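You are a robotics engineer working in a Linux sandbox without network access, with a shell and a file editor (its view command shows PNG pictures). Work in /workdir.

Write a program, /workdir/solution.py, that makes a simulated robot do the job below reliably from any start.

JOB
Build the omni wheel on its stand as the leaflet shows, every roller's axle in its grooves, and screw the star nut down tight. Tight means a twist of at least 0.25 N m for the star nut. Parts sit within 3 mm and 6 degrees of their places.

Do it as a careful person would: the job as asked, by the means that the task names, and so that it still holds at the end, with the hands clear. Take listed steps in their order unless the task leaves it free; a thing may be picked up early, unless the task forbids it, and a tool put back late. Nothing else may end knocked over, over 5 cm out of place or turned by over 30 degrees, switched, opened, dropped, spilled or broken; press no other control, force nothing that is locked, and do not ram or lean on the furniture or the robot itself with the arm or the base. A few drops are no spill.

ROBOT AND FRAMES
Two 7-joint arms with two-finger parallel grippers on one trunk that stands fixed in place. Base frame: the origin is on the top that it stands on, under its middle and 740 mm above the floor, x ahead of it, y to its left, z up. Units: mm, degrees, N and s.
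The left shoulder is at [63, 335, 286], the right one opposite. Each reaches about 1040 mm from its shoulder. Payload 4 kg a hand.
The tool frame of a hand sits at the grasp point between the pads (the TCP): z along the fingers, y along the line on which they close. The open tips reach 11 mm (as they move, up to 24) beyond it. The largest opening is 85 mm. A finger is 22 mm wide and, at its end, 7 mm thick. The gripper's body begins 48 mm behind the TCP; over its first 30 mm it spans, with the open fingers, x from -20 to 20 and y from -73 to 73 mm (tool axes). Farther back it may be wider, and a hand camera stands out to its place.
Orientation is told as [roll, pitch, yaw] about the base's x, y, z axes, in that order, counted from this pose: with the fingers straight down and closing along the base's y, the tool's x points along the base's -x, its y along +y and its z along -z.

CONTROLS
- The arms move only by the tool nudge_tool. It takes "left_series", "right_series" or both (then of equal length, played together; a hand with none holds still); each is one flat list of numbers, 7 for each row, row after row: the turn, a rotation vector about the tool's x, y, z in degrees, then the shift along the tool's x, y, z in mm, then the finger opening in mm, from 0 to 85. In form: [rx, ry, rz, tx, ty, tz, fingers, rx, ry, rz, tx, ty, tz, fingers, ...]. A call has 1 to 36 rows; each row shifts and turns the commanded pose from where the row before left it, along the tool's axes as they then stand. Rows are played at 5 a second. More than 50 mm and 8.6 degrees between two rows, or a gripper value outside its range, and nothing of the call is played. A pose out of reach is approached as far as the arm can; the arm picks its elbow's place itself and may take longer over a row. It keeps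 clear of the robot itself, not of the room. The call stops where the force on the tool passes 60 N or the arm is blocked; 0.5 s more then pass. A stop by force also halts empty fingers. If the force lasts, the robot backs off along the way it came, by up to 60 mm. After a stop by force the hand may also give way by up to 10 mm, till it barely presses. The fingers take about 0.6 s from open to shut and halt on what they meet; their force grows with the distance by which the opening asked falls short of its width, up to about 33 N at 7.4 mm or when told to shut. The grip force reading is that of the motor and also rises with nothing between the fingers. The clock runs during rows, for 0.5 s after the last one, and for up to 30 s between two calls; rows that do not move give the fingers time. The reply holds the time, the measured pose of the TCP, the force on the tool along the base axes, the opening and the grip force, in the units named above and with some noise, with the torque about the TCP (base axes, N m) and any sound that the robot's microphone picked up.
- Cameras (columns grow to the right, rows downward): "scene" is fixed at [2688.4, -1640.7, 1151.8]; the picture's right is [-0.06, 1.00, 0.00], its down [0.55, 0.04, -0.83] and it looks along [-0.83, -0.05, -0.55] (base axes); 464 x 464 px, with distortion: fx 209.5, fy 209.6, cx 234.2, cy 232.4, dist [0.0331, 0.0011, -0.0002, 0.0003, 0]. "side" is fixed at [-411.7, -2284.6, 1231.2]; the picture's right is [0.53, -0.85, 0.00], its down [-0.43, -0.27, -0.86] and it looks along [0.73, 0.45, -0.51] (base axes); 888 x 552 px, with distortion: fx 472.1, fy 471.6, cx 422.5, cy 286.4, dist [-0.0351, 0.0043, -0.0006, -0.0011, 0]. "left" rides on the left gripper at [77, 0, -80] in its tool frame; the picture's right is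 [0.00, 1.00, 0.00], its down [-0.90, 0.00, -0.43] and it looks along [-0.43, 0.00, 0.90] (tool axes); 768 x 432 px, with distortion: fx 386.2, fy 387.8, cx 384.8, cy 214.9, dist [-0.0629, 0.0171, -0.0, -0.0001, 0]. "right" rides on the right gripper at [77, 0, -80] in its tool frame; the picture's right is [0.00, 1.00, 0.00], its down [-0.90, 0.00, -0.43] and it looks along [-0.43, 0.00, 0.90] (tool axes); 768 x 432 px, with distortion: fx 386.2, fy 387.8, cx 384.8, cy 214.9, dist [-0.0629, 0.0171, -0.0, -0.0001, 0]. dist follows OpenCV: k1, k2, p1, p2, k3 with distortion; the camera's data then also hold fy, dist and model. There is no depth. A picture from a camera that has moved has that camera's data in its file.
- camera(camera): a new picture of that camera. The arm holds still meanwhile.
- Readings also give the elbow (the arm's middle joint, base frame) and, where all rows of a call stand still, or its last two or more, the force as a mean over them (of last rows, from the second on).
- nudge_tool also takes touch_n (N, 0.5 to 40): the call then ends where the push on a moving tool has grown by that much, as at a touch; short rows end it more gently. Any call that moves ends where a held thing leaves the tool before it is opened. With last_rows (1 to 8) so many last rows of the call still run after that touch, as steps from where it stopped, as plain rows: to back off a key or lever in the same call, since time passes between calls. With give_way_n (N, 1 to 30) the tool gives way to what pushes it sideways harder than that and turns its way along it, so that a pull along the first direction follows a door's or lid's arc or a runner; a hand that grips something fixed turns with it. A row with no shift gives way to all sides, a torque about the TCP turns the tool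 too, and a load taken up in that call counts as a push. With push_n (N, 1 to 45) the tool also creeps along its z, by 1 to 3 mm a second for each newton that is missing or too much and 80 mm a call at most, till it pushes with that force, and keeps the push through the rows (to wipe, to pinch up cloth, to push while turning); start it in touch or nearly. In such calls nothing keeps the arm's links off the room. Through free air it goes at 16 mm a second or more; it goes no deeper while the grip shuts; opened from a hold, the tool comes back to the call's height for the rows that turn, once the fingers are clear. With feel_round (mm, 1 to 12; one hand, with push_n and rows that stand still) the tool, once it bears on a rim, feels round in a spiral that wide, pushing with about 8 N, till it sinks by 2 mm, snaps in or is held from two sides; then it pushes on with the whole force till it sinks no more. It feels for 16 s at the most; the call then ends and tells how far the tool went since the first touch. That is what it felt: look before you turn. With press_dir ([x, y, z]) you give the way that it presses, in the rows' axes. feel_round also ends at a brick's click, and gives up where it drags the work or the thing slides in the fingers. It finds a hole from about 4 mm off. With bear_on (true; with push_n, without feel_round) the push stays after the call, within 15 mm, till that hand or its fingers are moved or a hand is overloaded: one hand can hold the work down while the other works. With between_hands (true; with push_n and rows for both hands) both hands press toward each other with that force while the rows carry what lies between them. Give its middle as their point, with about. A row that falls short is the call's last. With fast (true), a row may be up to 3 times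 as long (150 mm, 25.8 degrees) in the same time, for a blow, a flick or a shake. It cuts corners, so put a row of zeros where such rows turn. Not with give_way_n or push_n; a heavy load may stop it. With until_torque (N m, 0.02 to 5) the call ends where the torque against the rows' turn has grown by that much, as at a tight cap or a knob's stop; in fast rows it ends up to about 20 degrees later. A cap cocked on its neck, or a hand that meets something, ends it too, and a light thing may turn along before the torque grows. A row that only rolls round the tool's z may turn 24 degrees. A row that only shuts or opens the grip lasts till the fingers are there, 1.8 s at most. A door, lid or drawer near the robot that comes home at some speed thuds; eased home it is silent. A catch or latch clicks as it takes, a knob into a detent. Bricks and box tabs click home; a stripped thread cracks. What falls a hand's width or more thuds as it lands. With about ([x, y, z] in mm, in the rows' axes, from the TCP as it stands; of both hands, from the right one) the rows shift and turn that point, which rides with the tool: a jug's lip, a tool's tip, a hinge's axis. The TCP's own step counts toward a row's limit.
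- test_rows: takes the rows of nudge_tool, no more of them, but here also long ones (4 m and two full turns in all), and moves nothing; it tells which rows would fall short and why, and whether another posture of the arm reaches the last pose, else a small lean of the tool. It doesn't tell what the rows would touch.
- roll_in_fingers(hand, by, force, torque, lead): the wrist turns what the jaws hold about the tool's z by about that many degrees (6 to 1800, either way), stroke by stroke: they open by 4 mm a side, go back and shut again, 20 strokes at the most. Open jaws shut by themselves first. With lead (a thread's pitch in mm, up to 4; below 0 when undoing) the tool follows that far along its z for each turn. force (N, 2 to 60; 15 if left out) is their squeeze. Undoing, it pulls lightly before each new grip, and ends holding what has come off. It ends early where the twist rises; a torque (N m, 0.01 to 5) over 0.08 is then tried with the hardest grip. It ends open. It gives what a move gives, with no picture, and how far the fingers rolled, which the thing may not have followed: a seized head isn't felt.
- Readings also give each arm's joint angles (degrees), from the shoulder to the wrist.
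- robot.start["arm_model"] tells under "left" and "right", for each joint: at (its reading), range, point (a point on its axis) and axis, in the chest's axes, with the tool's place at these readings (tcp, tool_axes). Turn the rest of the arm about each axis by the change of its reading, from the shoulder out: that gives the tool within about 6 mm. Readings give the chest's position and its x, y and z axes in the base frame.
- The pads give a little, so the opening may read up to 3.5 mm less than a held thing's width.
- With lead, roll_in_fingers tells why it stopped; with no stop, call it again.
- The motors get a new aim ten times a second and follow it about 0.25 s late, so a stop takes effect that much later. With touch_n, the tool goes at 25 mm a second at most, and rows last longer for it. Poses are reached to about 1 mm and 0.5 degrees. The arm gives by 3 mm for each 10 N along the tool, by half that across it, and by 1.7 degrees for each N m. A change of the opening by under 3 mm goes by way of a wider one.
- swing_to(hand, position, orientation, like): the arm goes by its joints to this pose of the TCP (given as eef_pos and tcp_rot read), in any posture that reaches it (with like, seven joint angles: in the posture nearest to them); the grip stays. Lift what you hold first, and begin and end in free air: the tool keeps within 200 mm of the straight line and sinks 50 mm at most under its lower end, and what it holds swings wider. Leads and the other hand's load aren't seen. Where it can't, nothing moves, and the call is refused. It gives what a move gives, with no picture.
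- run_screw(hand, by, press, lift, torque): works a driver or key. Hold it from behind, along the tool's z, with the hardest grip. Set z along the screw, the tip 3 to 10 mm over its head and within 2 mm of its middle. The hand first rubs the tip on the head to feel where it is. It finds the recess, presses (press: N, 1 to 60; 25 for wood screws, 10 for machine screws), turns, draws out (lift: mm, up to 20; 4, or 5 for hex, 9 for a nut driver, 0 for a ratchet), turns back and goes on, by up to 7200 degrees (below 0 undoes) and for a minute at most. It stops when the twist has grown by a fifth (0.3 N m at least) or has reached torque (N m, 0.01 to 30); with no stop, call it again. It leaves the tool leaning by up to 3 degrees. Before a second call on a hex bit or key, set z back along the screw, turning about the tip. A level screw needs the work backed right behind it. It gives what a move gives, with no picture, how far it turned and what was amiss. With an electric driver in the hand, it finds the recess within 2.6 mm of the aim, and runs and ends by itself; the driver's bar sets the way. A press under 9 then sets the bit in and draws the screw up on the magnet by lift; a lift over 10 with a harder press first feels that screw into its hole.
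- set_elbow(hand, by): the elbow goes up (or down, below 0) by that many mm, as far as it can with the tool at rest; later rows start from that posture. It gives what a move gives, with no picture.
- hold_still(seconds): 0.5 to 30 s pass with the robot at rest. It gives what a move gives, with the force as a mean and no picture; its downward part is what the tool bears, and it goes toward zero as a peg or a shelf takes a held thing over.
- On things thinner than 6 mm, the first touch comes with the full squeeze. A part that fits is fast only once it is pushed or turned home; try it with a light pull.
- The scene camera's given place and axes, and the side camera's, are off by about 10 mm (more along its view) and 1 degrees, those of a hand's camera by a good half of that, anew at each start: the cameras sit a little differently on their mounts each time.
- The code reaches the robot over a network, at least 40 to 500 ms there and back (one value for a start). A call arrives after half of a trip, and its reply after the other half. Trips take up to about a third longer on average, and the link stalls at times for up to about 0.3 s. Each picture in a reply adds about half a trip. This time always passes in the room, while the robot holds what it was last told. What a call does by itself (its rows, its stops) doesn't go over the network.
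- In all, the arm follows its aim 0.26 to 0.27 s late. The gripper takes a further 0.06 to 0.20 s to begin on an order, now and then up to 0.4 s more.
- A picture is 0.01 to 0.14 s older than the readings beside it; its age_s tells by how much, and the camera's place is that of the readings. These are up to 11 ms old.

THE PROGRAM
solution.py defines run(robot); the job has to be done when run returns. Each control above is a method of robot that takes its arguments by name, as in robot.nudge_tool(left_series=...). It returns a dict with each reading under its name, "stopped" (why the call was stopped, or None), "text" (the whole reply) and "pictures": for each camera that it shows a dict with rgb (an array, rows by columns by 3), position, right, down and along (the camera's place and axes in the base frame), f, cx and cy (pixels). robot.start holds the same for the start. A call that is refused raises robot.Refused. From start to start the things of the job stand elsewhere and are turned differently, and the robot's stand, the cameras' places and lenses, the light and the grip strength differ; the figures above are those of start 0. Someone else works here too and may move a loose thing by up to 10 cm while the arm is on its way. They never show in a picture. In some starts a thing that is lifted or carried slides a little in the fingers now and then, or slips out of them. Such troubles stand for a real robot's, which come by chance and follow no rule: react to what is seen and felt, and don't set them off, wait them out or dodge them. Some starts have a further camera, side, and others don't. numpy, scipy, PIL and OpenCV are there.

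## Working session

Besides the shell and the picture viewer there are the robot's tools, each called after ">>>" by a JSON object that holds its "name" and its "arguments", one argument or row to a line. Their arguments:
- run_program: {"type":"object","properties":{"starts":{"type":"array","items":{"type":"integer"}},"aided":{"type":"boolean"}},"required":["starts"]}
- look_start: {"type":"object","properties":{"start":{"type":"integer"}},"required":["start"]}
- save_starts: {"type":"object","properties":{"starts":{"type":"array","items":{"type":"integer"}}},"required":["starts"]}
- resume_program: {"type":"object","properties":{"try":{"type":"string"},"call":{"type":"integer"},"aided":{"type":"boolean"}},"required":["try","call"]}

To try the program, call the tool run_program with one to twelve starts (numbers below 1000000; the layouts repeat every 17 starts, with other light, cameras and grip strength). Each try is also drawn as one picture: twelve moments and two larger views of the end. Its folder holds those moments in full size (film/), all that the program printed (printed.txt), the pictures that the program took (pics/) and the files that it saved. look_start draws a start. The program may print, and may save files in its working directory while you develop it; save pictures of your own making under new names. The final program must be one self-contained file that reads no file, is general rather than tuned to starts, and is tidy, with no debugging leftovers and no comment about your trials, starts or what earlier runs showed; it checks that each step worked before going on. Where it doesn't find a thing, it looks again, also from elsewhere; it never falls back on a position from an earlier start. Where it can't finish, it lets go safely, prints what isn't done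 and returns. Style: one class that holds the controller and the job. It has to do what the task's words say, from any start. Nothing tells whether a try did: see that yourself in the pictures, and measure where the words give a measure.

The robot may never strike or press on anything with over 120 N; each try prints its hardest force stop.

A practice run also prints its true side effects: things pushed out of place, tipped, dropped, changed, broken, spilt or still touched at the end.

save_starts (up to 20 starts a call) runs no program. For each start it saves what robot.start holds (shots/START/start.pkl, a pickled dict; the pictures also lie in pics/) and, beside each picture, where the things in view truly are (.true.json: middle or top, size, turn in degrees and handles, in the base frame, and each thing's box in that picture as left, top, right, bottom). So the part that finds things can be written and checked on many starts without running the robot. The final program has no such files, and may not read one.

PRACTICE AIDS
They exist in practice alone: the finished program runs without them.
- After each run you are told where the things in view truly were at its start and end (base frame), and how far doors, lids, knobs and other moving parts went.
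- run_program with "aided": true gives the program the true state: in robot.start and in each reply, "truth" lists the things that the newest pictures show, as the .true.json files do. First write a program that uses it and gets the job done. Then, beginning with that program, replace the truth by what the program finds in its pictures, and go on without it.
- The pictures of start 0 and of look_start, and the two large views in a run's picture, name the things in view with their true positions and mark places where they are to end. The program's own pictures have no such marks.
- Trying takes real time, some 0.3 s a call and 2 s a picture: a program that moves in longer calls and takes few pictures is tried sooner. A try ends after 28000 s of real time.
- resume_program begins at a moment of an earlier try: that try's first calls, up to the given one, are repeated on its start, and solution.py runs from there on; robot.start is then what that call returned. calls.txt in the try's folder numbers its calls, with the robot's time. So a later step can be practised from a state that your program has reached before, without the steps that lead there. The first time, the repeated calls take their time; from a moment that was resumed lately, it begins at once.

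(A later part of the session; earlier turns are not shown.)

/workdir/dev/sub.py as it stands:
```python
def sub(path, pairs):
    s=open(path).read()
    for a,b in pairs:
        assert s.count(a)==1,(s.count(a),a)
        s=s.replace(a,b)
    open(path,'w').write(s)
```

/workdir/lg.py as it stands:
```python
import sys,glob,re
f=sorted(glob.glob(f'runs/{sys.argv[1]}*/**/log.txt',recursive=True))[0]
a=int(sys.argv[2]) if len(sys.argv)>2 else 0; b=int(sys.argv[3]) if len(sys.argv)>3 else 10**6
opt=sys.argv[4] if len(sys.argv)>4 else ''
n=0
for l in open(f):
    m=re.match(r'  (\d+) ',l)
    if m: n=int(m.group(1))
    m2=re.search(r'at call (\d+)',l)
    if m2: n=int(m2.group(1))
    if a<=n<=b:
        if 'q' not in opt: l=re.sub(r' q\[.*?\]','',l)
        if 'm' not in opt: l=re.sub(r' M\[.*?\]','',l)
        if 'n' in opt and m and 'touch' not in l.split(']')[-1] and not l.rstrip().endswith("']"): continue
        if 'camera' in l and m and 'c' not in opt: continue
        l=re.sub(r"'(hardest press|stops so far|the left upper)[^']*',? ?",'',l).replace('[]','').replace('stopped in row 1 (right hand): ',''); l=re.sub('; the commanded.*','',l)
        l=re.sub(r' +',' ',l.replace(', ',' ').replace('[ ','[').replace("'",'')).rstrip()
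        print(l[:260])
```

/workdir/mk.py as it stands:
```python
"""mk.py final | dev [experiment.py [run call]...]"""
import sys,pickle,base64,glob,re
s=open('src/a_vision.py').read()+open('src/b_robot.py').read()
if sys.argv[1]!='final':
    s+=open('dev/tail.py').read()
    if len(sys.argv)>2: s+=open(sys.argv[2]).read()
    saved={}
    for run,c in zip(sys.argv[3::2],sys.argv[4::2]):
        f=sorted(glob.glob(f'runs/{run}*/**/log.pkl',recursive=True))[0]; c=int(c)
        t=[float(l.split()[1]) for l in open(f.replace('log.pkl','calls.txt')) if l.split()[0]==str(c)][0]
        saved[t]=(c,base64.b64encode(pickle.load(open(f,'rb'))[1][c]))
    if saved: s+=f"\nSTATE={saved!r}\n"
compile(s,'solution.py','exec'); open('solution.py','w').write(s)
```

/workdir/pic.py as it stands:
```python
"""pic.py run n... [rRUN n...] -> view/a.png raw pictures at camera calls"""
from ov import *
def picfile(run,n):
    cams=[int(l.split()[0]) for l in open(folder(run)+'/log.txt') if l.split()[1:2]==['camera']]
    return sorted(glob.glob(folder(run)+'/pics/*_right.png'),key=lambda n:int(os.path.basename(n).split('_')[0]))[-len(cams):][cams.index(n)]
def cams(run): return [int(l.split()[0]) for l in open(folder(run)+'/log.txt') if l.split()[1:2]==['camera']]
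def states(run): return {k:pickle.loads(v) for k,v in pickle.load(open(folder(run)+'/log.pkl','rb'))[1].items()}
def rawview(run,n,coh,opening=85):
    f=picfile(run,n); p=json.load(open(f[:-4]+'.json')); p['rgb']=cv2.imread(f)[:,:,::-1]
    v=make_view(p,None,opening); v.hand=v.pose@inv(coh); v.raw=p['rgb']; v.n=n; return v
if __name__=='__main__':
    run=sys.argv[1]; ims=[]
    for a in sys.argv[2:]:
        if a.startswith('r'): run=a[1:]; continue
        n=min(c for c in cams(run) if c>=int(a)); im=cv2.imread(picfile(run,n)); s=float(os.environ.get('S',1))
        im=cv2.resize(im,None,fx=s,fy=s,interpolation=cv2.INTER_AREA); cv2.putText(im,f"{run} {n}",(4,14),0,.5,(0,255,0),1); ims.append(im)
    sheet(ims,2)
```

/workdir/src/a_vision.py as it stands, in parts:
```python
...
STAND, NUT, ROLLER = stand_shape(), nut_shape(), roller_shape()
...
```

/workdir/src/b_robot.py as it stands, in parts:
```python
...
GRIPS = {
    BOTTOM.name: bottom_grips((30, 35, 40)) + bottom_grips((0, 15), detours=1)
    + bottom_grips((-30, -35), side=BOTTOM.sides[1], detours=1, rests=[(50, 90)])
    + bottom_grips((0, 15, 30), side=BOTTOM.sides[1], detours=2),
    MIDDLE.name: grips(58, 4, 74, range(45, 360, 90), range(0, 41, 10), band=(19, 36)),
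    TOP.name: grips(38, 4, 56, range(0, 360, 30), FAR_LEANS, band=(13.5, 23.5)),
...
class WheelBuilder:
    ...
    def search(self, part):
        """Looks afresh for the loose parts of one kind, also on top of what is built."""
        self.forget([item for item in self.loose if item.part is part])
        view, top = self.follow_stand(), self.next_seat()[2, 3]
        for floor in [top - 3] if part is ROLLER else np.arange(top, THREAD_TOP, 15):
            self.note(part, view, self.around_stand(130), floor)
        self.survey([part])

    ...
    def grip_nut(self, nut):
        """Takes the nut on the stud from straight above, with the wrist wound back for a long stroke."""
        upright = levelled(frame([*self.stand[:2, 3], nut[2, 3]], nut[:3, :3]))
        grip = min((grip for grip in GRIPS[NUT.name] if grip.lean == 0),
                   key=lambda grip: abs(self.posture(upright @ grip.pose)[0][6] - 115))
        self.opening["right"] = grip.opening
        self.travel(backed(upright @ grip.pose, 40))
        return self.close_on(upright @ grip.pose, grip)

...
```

```bash
cd /workdir && python3 - <<'E'
import sys; sys.path.insert(0,'dev')
from sub import sub
sub('src/b_robot.py',[("for grip in GRIPS[NUT.name] if grip.lean == 0),","for grip in GRIPS[NUT.name] if grip.lean == 0 and not grip.detours),")])
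E
grep -n "GRIPS\[" src/b_robot.py; python3 lg.py 036_start123 405 424 | cut -c1-200 | head -50; python3 pic.py 036_start123 406 416
```

```text
454:        for grip in GRIPS[item.part.name]:
789:        grip = min((grip for grip in GRIPS[NUT.name] if grip.lean == 0 and not grip.detours),
 405 nudge5 t770.3 [911.3 -284.9 87.5] [-2.0 44.2 -175.9] F[0.0 0.3 -0.3] w58.1
 fit star nut [971.3 -275.4 1.9] h5.7 t12.5 d[-2.6 0.6 2.7][0.3 1.4 0. ] s0.91
 fit star nut [976.7 -275.6 26.1] h5.7 t12.7 d[-1.9 -0.5 -2.8][0.1 -1.6 -0. ] s0.60
grasp [star nut ] at call 406
 407 nudge2 {touch_n: 6} t774.7 [968.8 -275.7 29.7] [-2.2 42.4 -176.1] F[-0.2 0.0 0.7] w58.1
 408 nudge3 t776.5 [968.8 -275.6 29.6] [-2.2 42.4 -176.1] F[-0.4 0.5 0.3] w40.0
 409 nudge1 {touch_n: 15} t777.6 [969.1 -276.8 40.2] [-2.2 42.4 -176.1] F[0.8 0.2 0.3] w40.0
 410 nudge3 t778.9 [969.2 -276.3 39.5] [-2.2 42.4 -176.1] F[0.2 -0.7 -0.1] w40.0
 411 nudge6 t780.8 [911.9 -217.2 126.2] [-2.2 42.4 -176.1] F[-0.6 0.5 -0.4] w40.0
 fit star nut [914.4 -216.2 98.5] h6.2 t11.1 d[0.6 0.6 0.2][-0.1 -1.4 0.6] s0.83
grasp -> True
thread_on [ 128.5] at call 412
 413 nudge3 t782.5 [912.0 -218.5 224.9] [-2.1 42.2 -176.0] F[-0.6 -1.1 -1.2] w40.0
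 414 swing0 t791.0 [495.4 -146.5 224.9] [-0.2 53.4 -60.5] F[0.5 -0.8 -0.6] w40.0
 415 nudge5 t792.7 [495.1 -146.4 179.2] [0.7 53.5 -60.3] F[0.0 0.8 -0.5] w40.0
 fit star nut [492. -138.3 151.4] h119.8 t1.5 d[0.2 -0.1 -1.4][-0.4 -1.1 0.1] s0.57
 fit star nut [492. -138.3 151.4] h119.8 t1.5 d[0.2 -0.1 -1.5][-0.3 -1.1 0.1] s0.57
!! Mishap the star nut does not sit right in the fingers (call 416)
free_hand [] at call 416
set_down at call 416
 417 nudge1 {touch_n: 20} t794.0 [495.2 -146.4 179.2] [0.7 53.5 -60.3] F[0.2 0.3 0.0] w40.0
 418 nudge2 t795.5 [496.0 -145.3 225.5] [0.6 53.5 -60.2] F[-0.2 0.3 0.4] w40.0
 419 swing0 t798.0 [739.3 -120.5 224.9] [-0.1 54.9 -100.7] F[-0.2 -0.3 0.7] w40.0
 420 nudge6 t799.9 [740.1 -118.0 104.7] [-0.1 55.1 -100.6] F[-1.2 -0.2 -1.3] w40.0
 421 nudge2 {touch_n: 4} t803.9 [739.6 -118.5 36.5] [-0.1 55.1 -100.6] F[-0.1 1.0 0.4] w40.0 stopped in row 2 (right hand): the force on the tool changed by as much as was asked
let_go [56.0 40] at call 421
 422 nudge3 t805.4 [739.6 -118.5 36.4] [-0.1 55.0 -100.6] F[-0.8 -0.5 -1.3] w57.1
 423 nudge4 t806.9 [733.2 -151.0 58.1] [-0.1 55.0 -100.5] F[0.9 -0.1 -0.1] w57.1
 424 nudge4 t808.5 [730.7 -152.6 223.1] [-0.2 54.8 -100.7] F[0.2 0.3 -0.6] w57.1
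follow_stand at call 424
```

View /workdir/view/a.png

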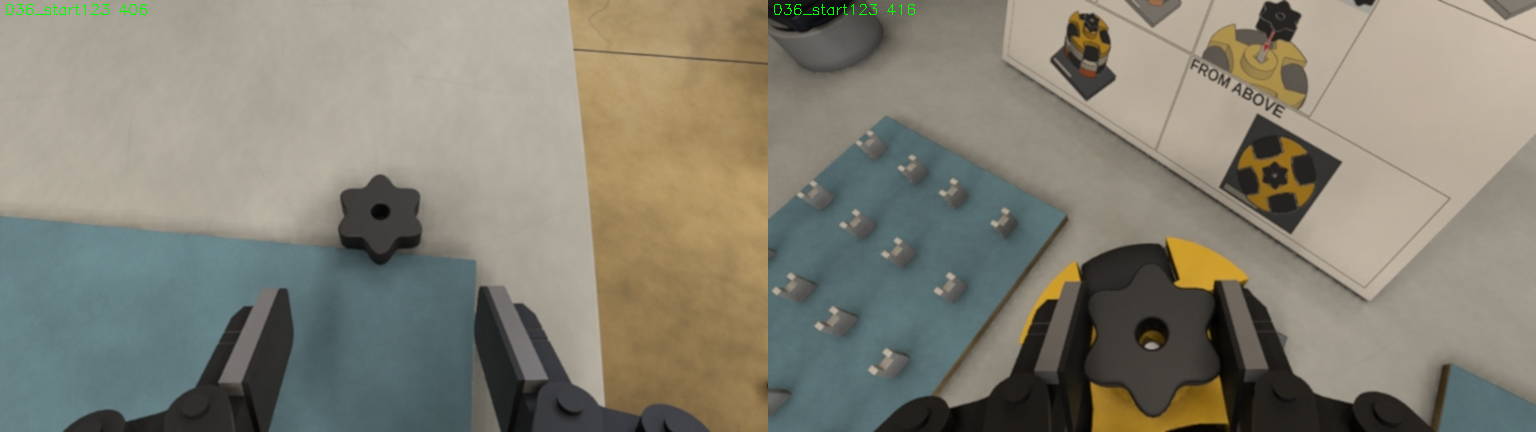

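```bash
cd /workdir && cat > dev/o32.py <<'E'
import glob,re,sys
for d in sorted(sum((glob.glob(f'runs/{r}_*') for r in sys.argv[1:]),[])):
    L=open(d+'/log.txt').read().split('\n'); out=[]; ctx=''
    for l in L:
        if l and not l.startswith((' ','!!')): ctx=l.split()[0]+('>' if '->' in l else '')
        m=re.search(r'fit star nut.* s([\d.]+)',l)
        if m and ctx in('grasp','thread_on','see_on_stand'):
            if out and out[-1][0]==ctx and last: out[-1][1]=max(out[-1][1],float(m.group(1)))
            else: out.append([ctx,float(m.group(1))])
        last=bool(m)
    print(d[5:],' '.join(f'{c[:3]}{s:.2f}' for c,s in out))
E
python3 dev/o32.py 032 033 036
```

```text
032_start87 gra0.84 thr0.84 see0.87 see0.86
032_start88 gra0.83 thr0.75 see0.93 see0.84
032_start90 gra0.89 thr0.79 see0.86 see0.93
032_start91 gra0.84 thr0.85 see0.89 see0.83
032_start92 gra0.91 thr0.84 see0.91 see0.89
032_start93 gra0.88 thr0.84 see0.94 see0.90
032_start94 gra0.91 thr0.74 see0.93 see0.82
032_start95 gra0.77 thr0.71 see0.97 see0.85
032_start96 gra0.77 thr0.80 see0.95 see0.82
032_start97 gra0.82 thr0.68 see0.98 see0.85
032_start98 gra0.90 thr0.77 see0.91 see0.87
032_start99 gra0.90 thr0.83 see0.94 see0.94
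033_start100 gra0.86 thr0.86 see0.90 see0.84
033_start101 gra0.81 thr0.75 see0.93 see0.88
033_start102 gra0.70 thr0.81 see0.93 see0.86
033_start103 gra0.94 thr0.81 see0.96 see0.86
033_start104 see0.56 see0.66 gra0.69 thr0.68 see0.57 see0.65 gra0.71 thr0.71 see0.62 see0.61 gra0.61 thr0.66 see0.61 see0.60 gra0.64 thr0.67 see0.62 see0.61 gra0.64 thr0.69 see0.56 see0.66
033_start105 gra0.92 thr0.83 see0.94 see0.88
033_start106 gra0.83 see0.55 see0.64 gra0.87 thr0.76 see0.92 see0.89
033_start107 gra0.84 thr0.72 see0.91 see0.86
033_start108 gra0.86 thr0.83 see0.90 see0.86
033_start109 gra0.80 thr0.67 see0.84 see0.89
033_start110 gra0.87 thr0.85 see0.89 see0.90
033_start111 gra0.90 thr0.75 see0.90 see0.84
036_start112 gra0.88 thr0.84 see0.97 see0.89
036_start113 gra0.72 thr0.76 see0.90
036_start114 gra0.81 thr0.66 see0.99
036_start115 gra0.92 thr0.74 see0.91
036_start116 gra0.84 thr0.76 thr0.70 see0.84
036_start117 gra0.89 thr0.85 see0.86
036_start118 gra0.85 thr0.80 see0.94 see0.83
036_start119 gra0.69 thr0.80 see0.89 see0.84
036_start120 gra0.93 thr0.67 see0.90 see0.90
036_start121 gra0.75 thr0.80 see0.91 see0.78
036_start122 gra0.91 thr0.72 see0.89
036_start123 gra0.83 thr0.57 see0.51 see0.56 gra0.79 thr0.80 see0.87 see0.86
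```

```bash
cd /workdir && python3 mk.py dev
```

```text
(no output)
```

>>> {"name": "run_program", "arguments": {
  "starts": [124,125,126,127,128,129,130,131,132,133,134,135]
}}

```text
start 124: the program ran to its end; ended at 924 s after 398 calls; force stops 0; side effects: none; picture: runs/037_start124/film.png
truly, at the start (base frame, mm): wheel stand middle [511.0, -254.0, 69.0], turned 163.0 degrees; rubber roller middle [188.0, -127.0, 29.0], turned 9.0 degrees; rubber roller middle [198.0, -186.0, 29.0], turned 9.0 degrees; rubber roller middle [207.0, -245.0, 29.0], turned 9.0 degrees; rubber roller middle [217.0, -304.0, 29.0], turned 9.0 degrees; rubber roller middle [289.0, -110.0, 29.0], turned 9.0 degrees; rubber roller middle [298.0, -169.0, 29.0], turned 9.0 degrees; rubber roller middle [308.0, -229.0, 29.0], turned 9.0 degrees; rubber roller middle [318.0, -288.0, 29.0], turned 9.0 degrees; wheel plate middle [689.0, -333.0, 19.0], turned 91.0 degrees; wheel plate middle [705.0, -124.0, 28.0], turned -5.0 degrees; wheel plate middle [883.0, -155.0, 22.0], turned 82.0 degrees; star nut middle [816.0, -20.0, 10.0], turned 50.0 degrees; omni wheel leaflet middle [518.0, 85.0, 133.0], turned 2.0 degrees; omni wheel parts board middle [253.0, -207.0, 16.0], turned 9.0 degrees; omni wheel parts board middle [781.0, -197.0, 5.0], turned 1.0 degrees
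truly, at the end (base frame, mm): wheel stand middle [511.0, -254.0, 69.0], turned 163.0 degrees; rubber roller middle [555.0, -268.0, 56.0], turned 74.0 degrees; rubber roller middle [471.0, -278.0, 92.0], turned -60.0 degrees; rubber roller middle [533.0, -294.0, 92.0], turned 29.0 degrees; rubber roller middle [551.0, -232.0, 92.0], turned 119.0 degrees; rubber roller middle [466.0, -242.0, 56.0], turned -106.0 degrees; rubber roller middle [524.0, -210.0, 56.0], turned 164.0 degrees; rubber roller middle [498.0, -299.0, 56.0], turned -16.0 degrees; rubber roller middle [488.0, -214.0, 92.0], turned -151.0 degrees; wheel plate middle [511.0, -254.0, 51.0], turned 74.0 degrees; wheel plate middle [511.0, -255.0, 78.0], turned -16.0 degrees; wheel plate middle [511.0, -254.0, 108.0], turned -16.0 degrees; star nut middle [511.0, -254.0, 129.0], turned 30.0 degrees; omni wheel parts board middle [251.0, -207.0, 16.0], turned 9.0 degrees; omni wheel leaflet middle [518.0, 85.0, 133.0], turned 2.0 degrees; omni wheel parts board middle [781.0, -197.0, 5.0], turned 1.0 degrees
truly, parts that move: brown mailer left lid wing turns from 90 (shut) to 0 (open) degrees: 0 at the start, 0 to 0 on the way, 0 at the end
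calls 398 real 1911 cpu 24

start 125: the program ran to its end; ended at 894 s after 404 calls; force stops 0; side effects: none; picture: runs/037_start125/film.png
truly, at the start (base frame, mm): wheel stand middle [498.0, -121.0, 69.0], turned 164.0 degrees; rubber roller middle [192.0, -160.0, 29.0], turned 7.0 degrees; rubber roller middle [199.0, -220.0, 29.0], turned 7.0 degrees; rubber roller middle [206.0, -280.0, 29.0], turned 7.0 degrees; rubber roller middle [286.0, -89.0, 29.0], turned 7.0 degrees; rubber roller middle [293.0, -149.0, 29.0], turned 7.0 degrees; rubber roller middle [300.0, -208.0, 29.0], turned 7.0 degrees; rubber roller middle [307.0, -268.0, 29.0], turned 7.0 degrees; wheel plate middle [749.0, -325.0, 19.0], turned -114.0 degrees; wheel plate middle [719.0, -117.0, 28.0], turned -10.0 degrees; wheel plate middle [882.0, -62.0, 22.0], turned 78.0 degrees; star nut middle [539.0, -251.0, 10.0], turned 176.0 degrees; omni wheel leaflet middle [530.0, 153.0, 133.0], turned 18.0 degrees; omni wheel parts board middle [246.0, -184.0, 16.0], turned 7.0 degrees
truly, at the end (base frame, mm): wheel stand middle [498.0, -121.0, 69.0], turned 164.0 degrees; rubber roller middle [458.0, -143.0, 92.0], turned -60.0 degrees; rubber roller middle [477.0, -81.0, 92.0], turned -150.0 degrees; rubber roller middle [522.0, -160.0, 92.0], turned 29.0 degrees; rubber roller middle [538.0, -97.0, 92.0], turned 120.0 degrees; rubber roller middle [486.0, -165.0, 56.0], turned 165.0 degrees; rubber roller middle [512.0, -76.0, 56.0], turned 165.0 degrees; rubber roller middle [455.0, -108.0, 56.0], turned -105.0 degrees; rubber roller middle [543.0, -133.0, 56.0], turned 75.0 degrees; wheel plate middle [499.0, -120.0, 51.0], turned -105.0 degrees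; wheel plate middle [499.0, -120.0, 78.0], turned -15.0 degrees; wheel plate middle [499.0, -120.0, 108.0], turned 165.0 degrees; star nut middle [498.0, -121.0, 129.0], turned 147.0 degrees; omni wheel leaflet middle [530.0, 153.0, 133.0], turned 18.0 degrees; omni wheel parts board middle [246.0, -184.0, 16.0], turned 6.0 degrees; omni wheel parts board middle [789.0, -196.0, 5.0], turned -4.0 degrees
truly, parts that move: brown mailer left inner wall turns from 90 (shut) to 0 (open) degrees: 0 at the start, 0 to 0 on the way, 0 at the end
calls 404 real 1941 cpu 24

start 126: the program ran to its end; ended at 954 s after 412 calls; force stops 0; side effects: none; picture: runs/037_start126/film.png
truly, at the start (base frame, mm): wheel stand middle [491.0, -84.0, 69.0], turned 176.0 degrees; rubber roller middle [230.0, -128.0, 29.0], turned -7.0 degrees; rubber roller middle [223.0, -188.0, 29.0], turned -7.0 degrees; rubber roller middle [215.0, -247.0, 29.0], turned -7.0 degrees; rubber roller middle [207.0, -307.0, 29.0], turned -7.0 degrees; rubber roller middle [331.0, -141.0, 29.0], turned -7.0 degrees; rubber roller middle [324.0, -201.0, 29.0], turned -7.0 degrees; rubber roller middle [316.0, -260.0, 29.0], turned -7.0 degrees; rubber roller middle [309.0, -320.0, 29.0], turned -7.0 degrees; wheel plate middle [505.0, -312.0, 9.0], turned -83.0 degrees; wheel plate middle [749.0, -89.0, 28.0], turned 17.0 degrees; wheel plate middle [704.0, -280.0, 22.0], turned 148.0 degrees; star nut middle [883.0, -288.0, 20.0], turned 36.0 degrees; omni wheel leaflet middle [470.0, 149.0, 133.0], turned 9.0 degrees; omni wheel parts board middle [780.0, -185.0, 5.0], turned -5.0 degrees; omni wheel parts board middle [269.0, -223.0, 16.0], turned -7.0 degrees
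truly, at the end (base frame, mm): wheel stand middle [491.0, -84.0, 69.0], turned 175.0 degrees; rubber roller middle [460.0, -50.0, 92.0], turned -139.0 degrees; rubber roller middle [455.0, -114.0, 92.0], turned -49.0 degrees; rubber roller middle [521.0, -119.0, 92.0], turned 41.0 degrees; rubber roller middle [525.0, -54.0, 92.0], turned 131.0 degrees; rubber roller middle [488.0, -130.0, 56.0], turned 176.0 degrees; rubber roller middle [446.0, -81.0, 56.0], turned -94.0 degrees; rubber roller middle [494.0, -38.0, 56.0], turned 176.0 degrees; rubber roller middle [537.0, -87.0, 56.0], turned 86.0 degrees; wheel plate middle [491.0, -84.0, 51.0], turned -94.0 degrees; wheel plate middle [491.0, -84.0, 78.0], turned -4.0 degrees; wheel plate middle [491.0, -84.0, 108.0], turned 176.0 degrees; star nut middle [491.0, -84.0, 129.0], turned 41.0 degrees; omni wheel leaflet middle [470.0, 149.0, 133.0], turned 9.0 degrees; omni wheel parts board middle [270.0, -223.0, 16.0], turned -7.0 degrees; omni wheel parts board middle [780.0, -185.0, 5.0], turned -5.0 degrees
truly, parts that move: brown mailer left inner wall turns from 90 (shut) to 0 (open) degrees: 0 at the start, 0 to 0 on the way, 0 at the end
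calls 412 real 1894 cpu 25

start 127: the program ran to its end; ended at 896 s after 398 calls; force stops 0; side effects: none; picture: runs/037_start127/film.png
truly, at the start (base frame, mm): wheel stand middle [499.0, -92.0, 69.0], turned 98.0 degrees; rubber roller middle [211.0, -135.0, 29.0], turned 1.0 degrees; rubber roller middle [212.0, -195.0, 29.0], turned 1.0 degrees; rubber roller middle [213.0, -255.0, 29.0], turned 1.0 degrees; rubber roller middle [214.0, -315.0, 29.0], turned 1.0 degrees; rubber roller middle [313.0, -133.0, 29.0], turned 1.0 degrees; rubber roller middle [314.0, -193.0, 29.0], turned 1.0 degrees; rubber roller middle [315.0, -253.0, 29.0], turned 1.0 degrees; rubber roller middle [316.0, -313.0, 29.0], turned 1.0 degrees; wheel plate middle [610.0, -296.0, 17.0], turned -85.0 degrees; wheel plate middle [745.0, -90.0, 28.0], turned 142.0 degrees; wheel plate middle [922.0, -85.0, 22.0], turned -79.0 degrees; star nut middle [751.0, -310.0, 20.0], turned -48.0 degrees; omni wheel leaflet middle [473.0, 137.0, 133.0], turned 3.0 degrees; omni wheel parts board middle [263.0, -223.0, 16.0], turned 1.0 degrees
truly, at the end (base frame, mm): wheel stand middle [499.0, -92.0, 69.0], turned 98.0 degrees; rubber roller middle [505.0, -138.0, 56.0], turned 8.0 degrees; rubber roller middle [462.0, -65.0, 92.0], turned -127.0 degrees; rubber roller middle [471.0, -129.0, 92.0], turned -37.0 degrees; rubber roller middle [536.0, -121.0, 92.0], turned 53.0 degrees; rubber roller middle [454.0, -99.0, 56.0], turned -82.0 degrees; rubber roller middle [544.0, -86.0, 56.0], turned 98.0 degrees; rubber roller middle [493.0, -47.0, 56.0], turned -172.0 degrees; rubber roller middle [526.0, -55.0, 92.0], turned 143.0 degrees; wheel plate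 middle [499.0, -92.0, 51.0], turned -82.0 degrees; wheel plate middle [499.0, -92.0, 78.0], turned -172.0 degrees; wheel plate middle [499.0, -92.0, 108.0], turned 8.0 degrees; star nut middle [499.0, -92.0, 129.0], turned -94.0 degrees; omni wheel leaflet middle [473.0, 137.0, 133.0], turned 3.0 degrees; omni wheel parts board middle [263.0, -223.0, 16.0], turned 1.0 degrees; omni wheel parts board middle [774.0, -178.0, 5.0], turned -2.0 degrees
truly, parts that move: brown mailer left inner wall turns from 90 (shut) to 0 (open) degrees: 0 at the start, 0 to 0 on the way, 0 at the end
calls 398 real 1829 cpu 23

start 128: the program ran to its end; ended at 1004 s after 423 calls; force stops 0; side effects: none; picture: runs/037_start128/film.png
truly, at the start (base frame, mm): wheel stand middle [515.0, -91.0, 69.0], turned -73.0 degrees; rubber roller middle [196.0, -93.0, 29.0], turned 2.0 degrees; rubber roller middle [197.0, -153.0, 29.0], turned 2.0 degrees; rubber roller middle [199.0, -213.0, 29.0], turned 2.0 degrees; rubber roller middle [200.0, -273.0, 29.0], turned 2.0 degrees; rubber roller middle [298.0, -90.0, 29.0], turned 2.0 degrees; rubber roller middle [299.0, -150.0, 29.0], turned 2.0 degrees; rubber roller middle [301.0, -210.0, 29.0], turned 2.0 degrees; rubber roller middle [302.0, -270.0, 29.0], turned 2.0 degrees; wheel plate middle [711.0, -311.0, 19.0], turned 42.0 degrees; wheel plate middle [713.0, -131.0, 28.0], turned 4.0 degrees; wheel plate middle [855.0, -31.0, 22.0], turned -10.0 degrees; star nut middle [966.0, -211.0, 11.0], turned 35.0 degrees; omni wheel leaflet middle [554.0, 151.0, 133.0], turned 1.0 degrees; omni wheel parts board middle [249.0, -181.0, 16.0], turned 2.0 degrees
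truly, at the end (base frame, mm): wheel stand middle [515.0, -91.0, 69.0], turned -73.0 degrees; rubber roller middle [537.0, -51.0, 92.0], turned 152.0 degrees; rubber roller middle [475.0, -70.0, 92.0], turned -118.0 degrees; rubber roller middle [495.0, -132.0, 92.0], turned -28.0 degrees; rubber roller middle [557.0, -113.0, 92.0], turned 62.0 degrees; rubber roller middle [472.0, -105.0, 56.0], turned 108.0 degrees; rubber roller middle [530.0, -135.0, 56.0], turned 18.0 degrees; rubber roller middle [559.0, -78.0, 56.0], turned 107.0 degrees; rubber roller middle [502.0, -47.0, 56.0], turned -162.0 degrees; wheel plate middle [516.0, -91.0, 51.0], turned 108.0 degrees; wheel plate middle [516.0, -91.0, 78.0], turned 17.0 degrees; wheel plate middle [515.0, -92.0, 108.0], turned 17.0 degrees; star nut middle [515.0, -91.0, 129.0], turned 32.0 degrees; omni wheel leaflet middle [554.0, 151.0, 133.0], turned 1.0 degrees; omni wheel parts board middle [248.0, -181.0, 16.0], turned 2.0 degrees; omni wheel parts board middle [799.0, -192.0, 5.0], turned 10.0 degrees
calls 423 real 1993 cpu 28

start 129: the program ran to its end; ended at 903 s after 430 calls; force stops 0; side effects: none; picture: runs/037_start129/film.png
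truly, at the start (base frame, mm): wheel stand middle [508.0, -276.0, 69.0], turned 147.0 degrees; rubber roller middle [225.0, -109.0, 29.0], turned -11.0 degrees; rubber roller middle [214.0, -168.0, 29.0], turned -11.0 degrees; rubber roller middle [203.0, -227.0, 29.0], turned -11.0 degrees; rubber roller middle [191.0, -286.0, 29.0], turned -11.0 degrees; rubber roller middle [325.0, -129.0, 29.0], turned -11.0 degrees; rubber roller middle [314.0, -188.0, 29.0], turned -11.0 degrees; rubber roller middle [303.0, -247.0, 29.0], turned -11.0 degrees; rubber roller middle [291.0, -306.0, 29.0], turned -11.0 degrees; wheel plate middle [701.0, -240.0, 19.0], turned 7.0 degrees; wheel plate middle [693.0, -90.0, 28.0], turned -3.0 degrees; wheel plate middle [922.0, -120.0, 21.0], turned 138.0 degrees; star nut middle [834.0, -296.0, 20.0], turned 41.0 degrees; omni wheel leaflet middle [526.0, 148.0, 133.0], turned 3.0 degrees; omni wheel parts board middle [772.0, -161.0, 5.0], turned 3.0 degrees; omni wheel parts board middle [258.0, -207.0, 16.0], turned -11.0 degrees
truly, at the end (base frame, mm): wheel stand middle [508.0, -276.0, 69.0], turned 147.0 degrees; rubber roller middle [500.0, -230.0, 92.0], turned -168.0 degrees; rubber roller middle [463.0, -285.0, 92.0], turned -78.0 degrees; rubber roller middle [518.0, -321.0, 92.0], turned 12.0 degrees; rubber roller middle [553.0, -267.0, 92.0], turned 102.0 degrees; rubber roller middle [483.0, -314.0, 56.0], turned 146.0 degrees; rubber roller middle [471.0, -250.0, 56.0], turned -123.0 degrees; rubber roller middle [534.0, -238.0, 56.0], turned 147.0 degrees; rubber roller middle [548.0, -301.0, 56.0], turned 57.0 degrees; wheel plate middle [508.0, -276.0, 51.0], turned 57.0 degrees; wheel plate middle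 [508.0, -276.0, 78.0], turned -33.0 degrees; wheel plate middle [508.0, -276.0, 108.0], turned 57.0 degrees; star nut middle [508.0, -276.0, 129.0], turned 13.0 degrees; omni wheel leaflet middle [526.0, 148.0, 133.0], turned 3.0 degrees; omni wheel parts board middle [258.0, -207.0, 16.0], turned -10.0 degrees; omni wheel parts board middle [772.0, -161.0, 5.0], turned 3.0 degrees
truly, parts that move: brown mailer left inner wall turns from 90 (shut) to 0 (open) degrees: 0 at the start, 0 to 0 on the way, 0 at the end
calls 429 real 1921 cpu 26

start 130: the program ran to its end; ended at 883 s after 408 calls; force stops 0; side effects: none; picture: runs/037_start130/film.png
truly, at the start (base frame, mm): wheel stand middle [502.0, -115.0, 69.0], turned 138.0 degrees; rubber roller middle [215.0, -125.0, 29.0], turned -9.0 degrees; rubber roller middle [205.0, -184.0, 29.0], turned -9.0 degrees; rubber roller middle [196.0, -244.0, 29.0], turned -9.0 degrees; rubber roller middle [186.0, -303.0, 29.0], turned -9.0 degrees; rubber roller middle [316.0, -141.0, 29.0], turned -9.0 degrees; rubber roller middle [306.0, -201.0, 29.0], turned -9.0 degrees; rubber roller middle [297.0, -260.0, 29.0], turned -9.0 degrees; rubber roller middle [287.0, -319.0, 29.0], turned -9.0 degrees; wheel plate middle [737.0, -296.0, 19.0], turned -112.0 degrees; wheel plate middle [704.0, -94.0, 28.0], turned -4.0 degrees; wheel plate middle [873.0, -43.0, 22.0], turned 132.0 degrees; star nut middle [576.0, -257.0, 10.0], turned -69.0 degrees; omni wheel leaflet middle [474.0, 140.0, 133.0], turned -10.0 degrees; omni wheel parts board middle [251.0, -221.0, 16.0], turned -9.0 degrees
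truly, at the end (base frame, mm): wheel stand middle [502.0, -115.0, 69.0], turned 138.0 degrees; rubber roller middle [537.0, -144.0, 56.0], turned 48.0 degrees; rubber roller middle [499.0, -68.0, 92.0], turned -177.0 degrees; rubber roller middle [505.0, -161.0, 92.0], turned 3.0 degrees; rubber roller middle [548.0, -111.0, 92.0], turned 93.0 degrees; rubber roller middle [472.0, -149.0, 56.0], turned -42.0 degrees; rubber roller middle [533.0, -80.0, 56.0], turned 138.0 degrees; rubber roller middle [468.0, -84.0, 56.0], turned -132.0 degrees; rubber roller middle [456.0, -117.0, 92.0], turned -87.0 degrees; wheel plate middle [502.0, -115.0, 51.0], turned -42.0 degrees; wheel plate middle [502.0, -114.0, 78.0], turned 48.0 degrees; wheel plate middle [502.0, -114.0, 108.0], turned 48.0 degrees; star nut middle [502.0, -115.0, 129.0], turned -113.0 degrees; omni wheel leaflet middle [474.0, 140.0, 133.0], turned -10.0 degrees; omni wheel parts board middle [248.0, -221.0, 16.0], turned -9.0 degrees; omni wheel parts board middle [782.0, -166.0, 5.0], turned 2.0 degrees
calls 408 real 1894 cpu 24

start 131: the program ran to its end; ended at 928 s after 391 calls; force stops 0; side effects: none; picture: runs/037_start131/film.png
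truly, at the start (base frame, mm): wheel stand middle [486.0, -283.0, 69.0], turned -8.0 degrees; rubber roller middle [187.0, -132.0, 29.0], turned 11.0 degrees; rubber roller middle [199.0, -191.0, 29.0], turned 11.0 degrees; rubber roller middle [210.0, -250.0, 29.0], turned 11.0 degrees; rubber roller middle [221.0, -309.0, 29.0], turned 11.0 degrees; rubber roller middle [288.0, -113.0, 29.0], turned 11.0 degrees; rubber roller middle [299.0, -172.0, 29.0], turned 11.0 degrees; rubber roller middle [310.0, -231.0, 29.0], turned 11.0 degrees; rubber roller middle [321.0, -290.0, 29.0], turned 11.0 degrees; wheel plate middle [672.0, -290.0, 19.0], turned -128.0 degrees; wheel plate middle [506.0, -88.0, 18.0], turned 56.0 degrees; wheel plate middle [855.0, -179.0, 22.0], turned 106.0 degrees; star nut middle [866.0, -338.0, 20.0], turned 5.0 degrees; omni wheel leaflet middle [505.0, 156.0, 133.0], turned 5.0 degrees; omni wheel parts board middle [254.0, -211.0, 16.0], turned 11.0 degrees
truly, at the end (base frame, mm): wheel stand middle [486.0, -283.0, 69.0], turned -8.0 degrees; rubber roller middle [440.0, -277.0, 56.0], turned -98.0 degrees; rubber roller middle [449.0, -310.0, 92.0], turned -54.0 degrees; rubber roller middle [513.0, -320.0, 92.0], turned 37.0 degrees; rubber roller middle [524.0, -256.0, 92.0], turned -54.0 degrees; rubber roller middle [459.0, -246.0, 92.0], turned -144.0 degrees; rubber roller middle [492.0, -238.0, 56.0], turned 173.0 degrees; rubber roller middle [480.0, -329.0, 56.0], turned -7.0 degrees; rubber roller middle [532.0, -289.0, 56.0], turned -98.0 degrees; wheel plate middle [486.0, -283.0, 51.0], turned -97.0 degrees; wheel plate middle [486.0, -283.0, 78.0], turned -9.0 degrees; wheel plate middle [486.0, -283.0,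 108.0], turned 81.0 degrees; star nut middle [486.0, -283.0, 129.0], turned -77.0 degrees; omni wheel leaflet middle [505.0, 156.0, 133.0], turned 5.0 degrees; omni wheel parts board middle [254.0, -211.0, 16.0], turned 11.0 degrees; omni wheel parts board middle [793.0, -188.0, 5.0], turned -5.0 degrees
calls 391 real 1892 cpu 23

start 132: the program ran to its end; ended at 965 s after 401 calls; force stops 0; side effects: none; picture: runs/037_start132/film.png
truly, at the start (base frame, mm): wheel stand middle [506.0, -213.0, 69.0], turned -71.0 degrees; rubber roller middle [202.0, -112.0, 29.0], turned 3.0 degrees; rubber roller middle [205.0, -172.0, 29.0], turned 3.0 degrees; rubber roller middle [209.0, -231.0, 29.0], turned 3.0 degrees; rubber roller middle [212.0, -291.0, 29.0], turned 3.0 degrees; rubber roller middle [304.0, -106.0, 29.0], turned 3.0 degrees; rubber roller middle [307.0, -166.0, 29.0], turned 3.0 degrees; rubber roller middle [311.0, -226.0, 29.0], turned 3.0 degrees; rubber roller middle [314.0, -286.0, 29.0], turned 3.0 degrees; wheel plate middle [738.0, -284.0, 19.0], turned 179.0 degrees; wheel plate middle [691.0, -121.0, 28.0], turned 172.0 degrees; wheel plate middle [890.0, -73.0, 21.0], turned -57.0 degrees; star nut middle [900.0, -282.0, 20.0], turned -66.0 degrees; omni wheel leaflet middle [409.0, 143.0, 133.0], turned 15.0 degrees; omni wheel parts board middle [258.0, -198.0, 16.0], turned 3.0 degrees
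truly, at the end (base frame, mm): wheel stand middle [506.0, -213.0, 69.0], turned -71.0 degrees; rubber roller middle [522.0, -257.0, 56.0], turned 20.0 degrees; rubber roller middle [526.0, -172.0, 92.0], turned 155.0 degrees; rubber roller middle [464.0, -193.0, 92.0], turned -116.0 degrees; rubber roller middle [486.0, -254.0, 92.0], turned -25.0 degrees; rubber roller middle [463.0, -229.0, 56.0], turned 109.0 degrees; rubber roller middle [547.0, -233.0, 92.0], turned 65.0 degrees; rubber roller middle [549.0, -198.0, 56.0], turned 110.0 degrees; rubber roller middle [490.0, -171.0, 56.0], turned -160.0 degrees; wheel plate middle [506.0, -214.0, 51.0], turned -160.0 degrees; wheel plate middle [506.0, -213.0, 78.0], turned -160.0 degrees; wheel plate middle [506.0, -213.0, 108.0], turned -160.0 degrees; star nut middle [506.0, -213.0, 129.0], turned -147.0 degrees; omni wheel leaflet middle [409.0, 143.0, 133.0], turned 15.0 degrees; omni wheel parts board middle [257.0, -199.0, 16.0], turned 3.0 degrees; omni wheel parts board middle [773.0, -219.0, 5.0], turned -3.0 degrees
truly, parts that move: brown mailer left inner wall turns from 90 (shut) to 0 (open) degrees: 0 at the start, 0 to 0 on the way, 0 at the end
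calls 401 real 2015 cpu 26

start 133: the program ran to its end; ended at 1032 s after 441 calls; force stops 0; side effects: none; picture: runs/037_start133/film.png
truly, at the start (base frame, mm): wheel stand middle [501.0, -209.0, 69.0], turned 120.0 degrees; rubber roller middle [208.0, -123.0, 29.0], turned -1.0 degrees; rubber roller middle [207.0, -183.0, 29.0], turned -1.0 degrees; rubber roller middle [207.0, -243.0, 29.0], turned -1.0 degrees; rubber roller middle [206.0, -303.0, 29.0], turned -1.0 degrees; rubber roller middle [310.0, -124.0, 29.0], turned -1.0 degrees; rubber roller middle [309.0, -184.0, 29.0], turned -1.0 degrees; rubber roller middle [309.0, -244.0, 29.0], turned -1.0 degrees; rubber roller middle [308.0, -304.0, 29.0], turned -1.0 degrees; wheel plate middle [716.0, -264.0, 19.0], turned -97.0 degrees; wheel plate middle [689.0, -114.0, 28.0], turned -3.0 degrees; wheel plate middle [863.0, -47.0, 22.0], turned -71.0 degrees; star nut middle [906.0, -188.0, 20.0], turned -147.0 degrees; omni wheel leaflet middle [457.0, 118.0, 133.0], turned 10.0 degrees; omni wheel parts board middle [767.0, -185.0, 5.0], turned 3.0 degrees
truly, at the end (base frame, mm): wheel stand middle [501.0, -209.0, 69.0], turned 120.0 degrees; rubber roller middle [457.0, -197.0, 92.0], turned -105.0 degrees; rubber roller middle [515.0, -165.0, 92.0], turned 164.0 degrees; rubber roller middle [489.0, -253.0, 92.0], turned -15.0 degrees; rubber roller middle [545.0, -222.0, 92.0], turned 75.0 degrees; rubber roller middle [524.0, -249.0, 56.0], turned 30.0 degrees; rubber roller middle [541.0, -186.0, 56.0], turned 120.0 degrees; rubber roller middle [479.0, -169.0, 56.0], turned -150.0 degrees; rubber roller middle [461.0, -232.0, 56.0], turned -60.0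 degrees; wheel plate middle [501.0, -209.0, 51.0], turned -60.0 degrees; wheel plate middle [502.0, -209.0, 78.0], turned 30.0 degrees; wheel plate middle [502.0, -209.0, 108.0], turned 30.0 degrees; star nut middle [501.0, -209.0, 129.0], turned -131.0 degrees; omni wheel parts board middle [259.0, -212.0, 16.0], turned 0.0 degrees; omni wheel leaflet middle [457.0, 118.0, 133.0], turned 10.0 degrees; omni wheel parts board middle [767.0, -185.0, 5.0], turned 3.0 degrees
truly, parts that move: brown mailer left inner wall turns from 90 (shut) to 0 (open) degrees: 0 at the start, 0 to 0 on the way, 0 at the end
calls 441 real 1970 cpu 28

start 134: the program ran to its end; ended at 886 s after 405 calls; force stops 0; side effects: none; picture: runs/037_start134/film.png
truly, at the start (base frame, mm): wheel stand middle [510.0, -138.0, 69.0], turned 0.0 degrees; rubber roller middle [237.0, -105.0, 29.0], turned -15.0 degrees; rubber roller middle [222.0, -163.0, 29.0], turned -15.0 degrees; rubber roller middle [206.0, -220.0, 29.0], turned -15.0 degrees; rubber roller middle [190.0, -278.0, 29.0], turned -15.0 degrees; rubber roller middle [336.0, -132.0, 29.0], turned -15.0 degrees; rubber roller middle [320.0, -190.0, 29.0], turned -15.0 degrees; rubber roller middle [304.0, -248.0, 29.0], turned -15.0 degrees; rubber roller middle [288.0, -305.0, 29.0], turned -15.0 degrees; wheel plate middle [691.0, -301.0, 19.0], turned 73.0 degrees; wheel plate middle [694.0, -122.0, 28.0], turned -7.0 degrees; wheel plate middle [883.0, -135.0, 22.0], turned 38.0 degrees; star nut middle [532.0, -264.0, 10.0], turned -167.0 degrees; omni wheel leaflet middle [495.0, 97.0, 133.0], turned -4.0 degrees; omni wheel parts board middle [263.0, -204.0, 16.0], turned -15.0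 degrees
truly, at the end (base frame, mm): wheel stand middle [510.0, -138.0, 69.0], turned 0.0 degrees; rubber roller middle [478.0, -171.0, 92.0], turned -45.0 degrees; rubber roller middle [477.0, -106.0, 92.0], turned -135.0 degrees; rubber roller middle [542.0, -171.0, 92.0], turned 45.0 degrees; rubber roller middle [542.0, -106.0, 92.0], turned 135.0 degrees; rubber roller middle [464.0, -139.0, 56.0], turned 90.0 degrees; rubber roller middle [510.0, -184.0, 56.0], turned 0.0 degrees; rubber roller middle [510.0, -92.0, 56.0], turned -179.0 degrees; rubber roller middle [556.0, -139.0, 56.0], turned 91.0 degrees; wheel plate middle [510.0, -138.0, 51.0], turned 90.0 degrees; wheel plate middle [510.0, -138.0, 78.0], turned 0.0 degrees; wheel plate middle [509.0, -138.0, 108.0], turned 90.0 degrees; star nut middle [510.0, -138.0, 129.0], turned 170.0 degrees; omni wheel leaflet middle [495.0, 97.0, 133.0], turned -4.0 degrees; omni wheel parts board middle [262.0, -204.0, 16.0], turned -15.0 degrees; omni wheel parts board middle [768.0, -198.0, 5.0], turned -1.0 degrees
calls 405 real 1906 cpu 24

start 135: the program ran to its end; ended at 1126 s after 478 calls; force stops 0; side effects: none; picture: runs/037_start135/film.png
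truly, at the start (base frame, mm): wheel stand middle [517.0, -185.0, 69.0], turned 162.0 degrees; rubber roller middle [201.0, -143.0, 29.0], turned 15.0 degrees; rubber roller middle [216.0, -201.0, 29.0], turned 15.0 degrees; rubber roller middle [231.0, -259.0, 29.0], turned 15.0 degrees; rubber roller middle [246.0, -317.0, 29.0], turned 15.0 degrees; rubber roller middle [299.0, -117.0, 29.0], turned 15.0 degrees; rubber roller middle [315.0, -175.0, 29.0], turned 15.0 degrees; rubber roller middle [330.0, -233.0, 29.0], turned 15.0 degrees; rubber roller middle [345.0, -291.0, 29.0], turned 15.0 degrees; wheel plate middle [721.0, -334.0, 19.0], turned -96.0 degrees; wheel plate middle [710.0, -127.0, 28.0], turned -10.0 degrees; wheel plate middle [894.0, -140.0, 22.0], turned -89.0 degrees; star nut middle [837.0, -377.0, 10.0], turned 120.0 degrees; omni wheel leaflet middle [535.0, 121.0, 133.0], turned -3.0 degrees; omni wheel parts board middle [272.0, -216.0, 16.0], turned 15.0 degrees; motor driver middle [224.0, -6.0, -166.0], turned 90.0 degrees
truly, at the end (base frame, mm): wheel stand middle [517.0, -185.0, 69.0], turned 162.0 degrees; rubber roller middle [496.0, -144.0, 92.0], turned -153.0 degrees; rubber roller middle [476.0, -206.0, 92.0], turned -62.0 degrees; rubber roller middle [539.0, -225.0, 92.0], turned 27.0 degrees; rubber roller middle [558.0, -164.0, 92.0], turned -63.0 degrees; rubber roller middle [561.0, -199.0, 56.0], turned 72.0 degrees; rubber roller middle [503.0, -229.0, 56.0], turned -18.0 degrees; rubber roller middle [474.0, -171.0, 56.0], turned -108.0 degrees; rubber roller middle [531.0, -142.0, 56.0], turned -17.0 degrees; wheel plate middle [517.0, -185.0, 51.0], turned -108.0 degrees; wheel plate middle [517.0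, -185.0, 78.0], turned -18.0 degrees; wheel plate middle [517.0, -185.0, 108.0], turned -18.0 degrees; star nut middle [517.0, -185.0, 129.0], turned 147.0 degrees; omni wheel leaflet middle [535.0, 121.0, 133.0], turned -3.0 degrees; omni wheel parts board middle [272.0, -217.0, 16.0], turned 14.0 degrees; omni wheel parts board middle [780.0, -206.0, 5.0], turned -4.0 degrees
calls 478 real 2109 cpu 31
```

```bash
cd /workdir && cp src/a_vision.py dev/a_vision_v9.py && cp src/b_robot.py dev/b_robot_v9.py; for d in runs/037_*; do echo "== $d  refusals $(grep -c Refused $d/log.txt)  lastM $(grep -B1 '^let_go' $d/log.txt | tail -n 2 | head -1 | grep -o 'M\[[^]]*\]')"; grep '^!!' $d/log.txt | grep -v Refused | cut -c1-120; grep -h 'grasp -> False\|^lay_aside\|blocked\|thud\|crack' $d/log.txt | cut -c1-60,150-260; done
```

```text
== runs/037_start124  refusals 0  lastM M[-0.2, 0.35, 0.53]
== runs/037_start125  refusals 0  lastM M[0.26, -0.28, 0.55]
== runs/037_start126  refusals 0  lastM M[0.45, -0.41, 0.36]
grasp -> False
== runs/037_start127  refusals 0  lastM M[0.57, -0.7, 0.44]
== runs/037_start128  refusals 0  lastM M[-0.27, 0.18, 0.39]
grasp -> False
== runs/037_start129  refusals 1  lastM M[-0.24, 0.12, 0.41]
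== runs/037_start130  refusals 0  lastM M[0.03, -0.03, 0.46]
== runs/037_start131  refusals 0  lastM M[0.08, -0.18, 0.46]
== runs/037_start132  refusals 0  lastM M[-0.64, 0.52, 0.37]
grasp -> False
== runs/037_start133  refusals 0  lastM M[0.06, 0.41, 0.38]
!! Mishap the roller slipped (call 314)
!! touch_roller -> None (call 323)
  314 swing0  t632.1 [280.2, -186.1, 203.2] [0.2, 32.3, 107.(right hand): the held thing left the tool; the commanded pose is now the measured one ['heard: thud', 'stopped
== runs/037_start134  refusals 0  lastM M[0.14, 0.66, 0.65]
== runs/037_start135  refusals 0  lastM M[-0.08, -0.29, 0.42]
!! Mishap the yellow plate slipped (call 344)
!! see_on_stand -> None (call 355)
!! Mishap the yellow plate slipped (call 380)
!! see_on_stand -> None (call 391)
  344 swing0  t707.2 [672.7, -206.5, 204.9] [0.4, 34.7, -109ht hand): the held thing left the tool; the commanded pose is now the measured one ['heard: thud', 'stopped (ri
  380 swing0  t776.2 [627.1, -182.0, 234.5] [-0.1, 13.7, 173ght hand): the held thing left the tool; the commanded pose is now the measured one ['heard: thud', 'stopped (r
```

```bash
cd /workdir && for s in 126 128 132; do echo == $s; grep -B11 -m1 'grasp -> False' runs/037_start$s/log.txt | sed -E 's/ M\[[^]]*\]//; s/ q\[[^]]*\]//; s/; the commanded.*//' | cut -c1-190; done
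```

```text
== 126
  37 swing0  t99.2 [509.6, -359.4, 224.4] [0.0, 30.3, -83.5] F[0.8, 0.5, -0.2] w85.0  
  38 nudge6  t101.2 [509.6, -360.8, 98.9] [0.4, 29.8, -83.1] F[-0.2, -0.4, 0.5] w74.1  
  39 camera 
    fit orange plate [ 504.9 -312.1    0.2] h6.6 t0.1 d[ 0.2 -0.5  0. ][-0.1  0.1  0. ] s0.98
    fit orange plate [ 504.8 -312.    18. ] h6.7 t0.1 d[0.2 0.4 0.1][-0.1 -0.1 -0. ] s0.96
grasp ['orange plate', ''] at call 39
  40 nudge2 {'touch_n': 6} t105.6 [505.7, -318.9, 27.2] [0.4, 29.8, -83.1] F[-0.3, 0.1, 0.0] w74.1  
  41 nudge2  t106.7 [506.2, -317.1, 25.3] [-0.2, 30.0, -83.4] F[-0.1, -0.1, 0.1] w74.1  
  42 nudge3  t108.4 [506.2, -317.1, 26.2] [0.0, 30.0, -83.3] F[0.1, -0.8, 2.9] w0.0  
  43 nudge3  t110.3 [505.9, -317.1, 25.4] [0.0, 30.0, -83.3] F[0.8, -0.9, -0.3] w73.9  
  44 nudge5  t112.1 [512.4, -359.5, 99.4] [0.0, 30.0, -83.3] F[0.1, -0.2, 1.0] w73.9  
grasp -> False
== 128
  329 swing0  t659.0 [798.1, -35.8, 225.0] [10.4, 32.7, -154.0] F[0.5, -0.2, 0.0] w56.0  
  330 nudge6  t661.1 [799.0, -35.8, 117.3] [10.5, 33.4, -154.2] F[-0.2, 0.6, -0.8] w56.0  
  331 camera 
    fit yellow plate [855.1 -33.1   8.7] h79.7 t9.0 d[-1.  -0.  -0.3][-0.1  0.2 -0.1] s0.97
    fit yellow plate [854.8 -31.3  20.2] h79.7 t9.0 d[-1.   0.   0.2][ 0.  -0.3  0.1] s0.88
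grasp ['yellow plate', ''] at call 331
  332 nudge2 {'touch_n': 6} t665.7 [844.4, -29.8, 50.3] [10.3, 32.9, -154.3] F[-0.2, 0.3, 0.7] w56.0  
  333 nudge2  t666.9 [844.6, -29.4, 47.5] [10.3, 32.9, -154.3] F[0.6, 0.3, 0.6] w56.0  
  334 nudge3  t669.0 [844.8, -29.4, 48.0] [10.3, 32.9, -154.3] F[0.3, -0.2, 0.4] w0.2  
  335 nudge3  t671.0 [844.7, -29.4, 47.9] [10.3, 32.9, -154.3] F[-0.1, -0.2, -0.3] w56.8  
  336 nudge5  t672.8 [796.4, -36.9, 116.8] [10.8, 33.1, -153.8] F[0.1, 0.2, 1.0] w56.8  
grasp -> False
== 132
  119 camera 
    fit roller [ 306.4 -166.7   29. ] h93.4 t0.0 d[0.  0.3 0.5][-0.1  0.  -1.7] s0.84
grasp ['roller', ''] at call 119
  120 nudge2 {'touch_n': 6} t240.8 [305.6, -165.6, 41.0] [0.3, 9.9, 93.3] F[-0.1, -0.7, 0.0] w75.7  
  121 nudge2  t241.9 [306.7, -164.8, 40.3] [-0.2, 10.0, 93.3] F[0.5, -0.1, -0.2] w75.7  
  122 nudge3  t243.6 [306.6, -164.8, 40.5] [-0.2, 10.0, 93.3] F[0.4, -1.4, -0.4] w62.2  
  123 nudge1 {'touch_n': 15} t244.8 [306.7, -164.5, 51.0] [-0.2, 10.0, 93.3] F[-0.1, 0.1, -0.8] w62.2  
  124 nudge3  t246.1 [306.5, -164.7, 50.8] [-0.2, 10.0, 93.3] F[-0.8, -0.8, -1.9] w62.2  
  125 nudge1 {'touch_n': 5} t247.2 [306.5, -164.5, 40.6] [-0.1, 10.1, 93.3] F[0.6, -0.5, -0.7] w62.2  
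  126 nudge3  t248.8 [306.6, -164.5, 40.8] [-0.2, 10.0, 93.3] F[0.2, 1.1, 0.0] w76.6  
  127 nudge4  t250.3 [306.6, -149.8, 124.3] [0.2, 10.2, 93.5] F[0.1, -0.4, 0.0] w76.2  
grasp -> False
```

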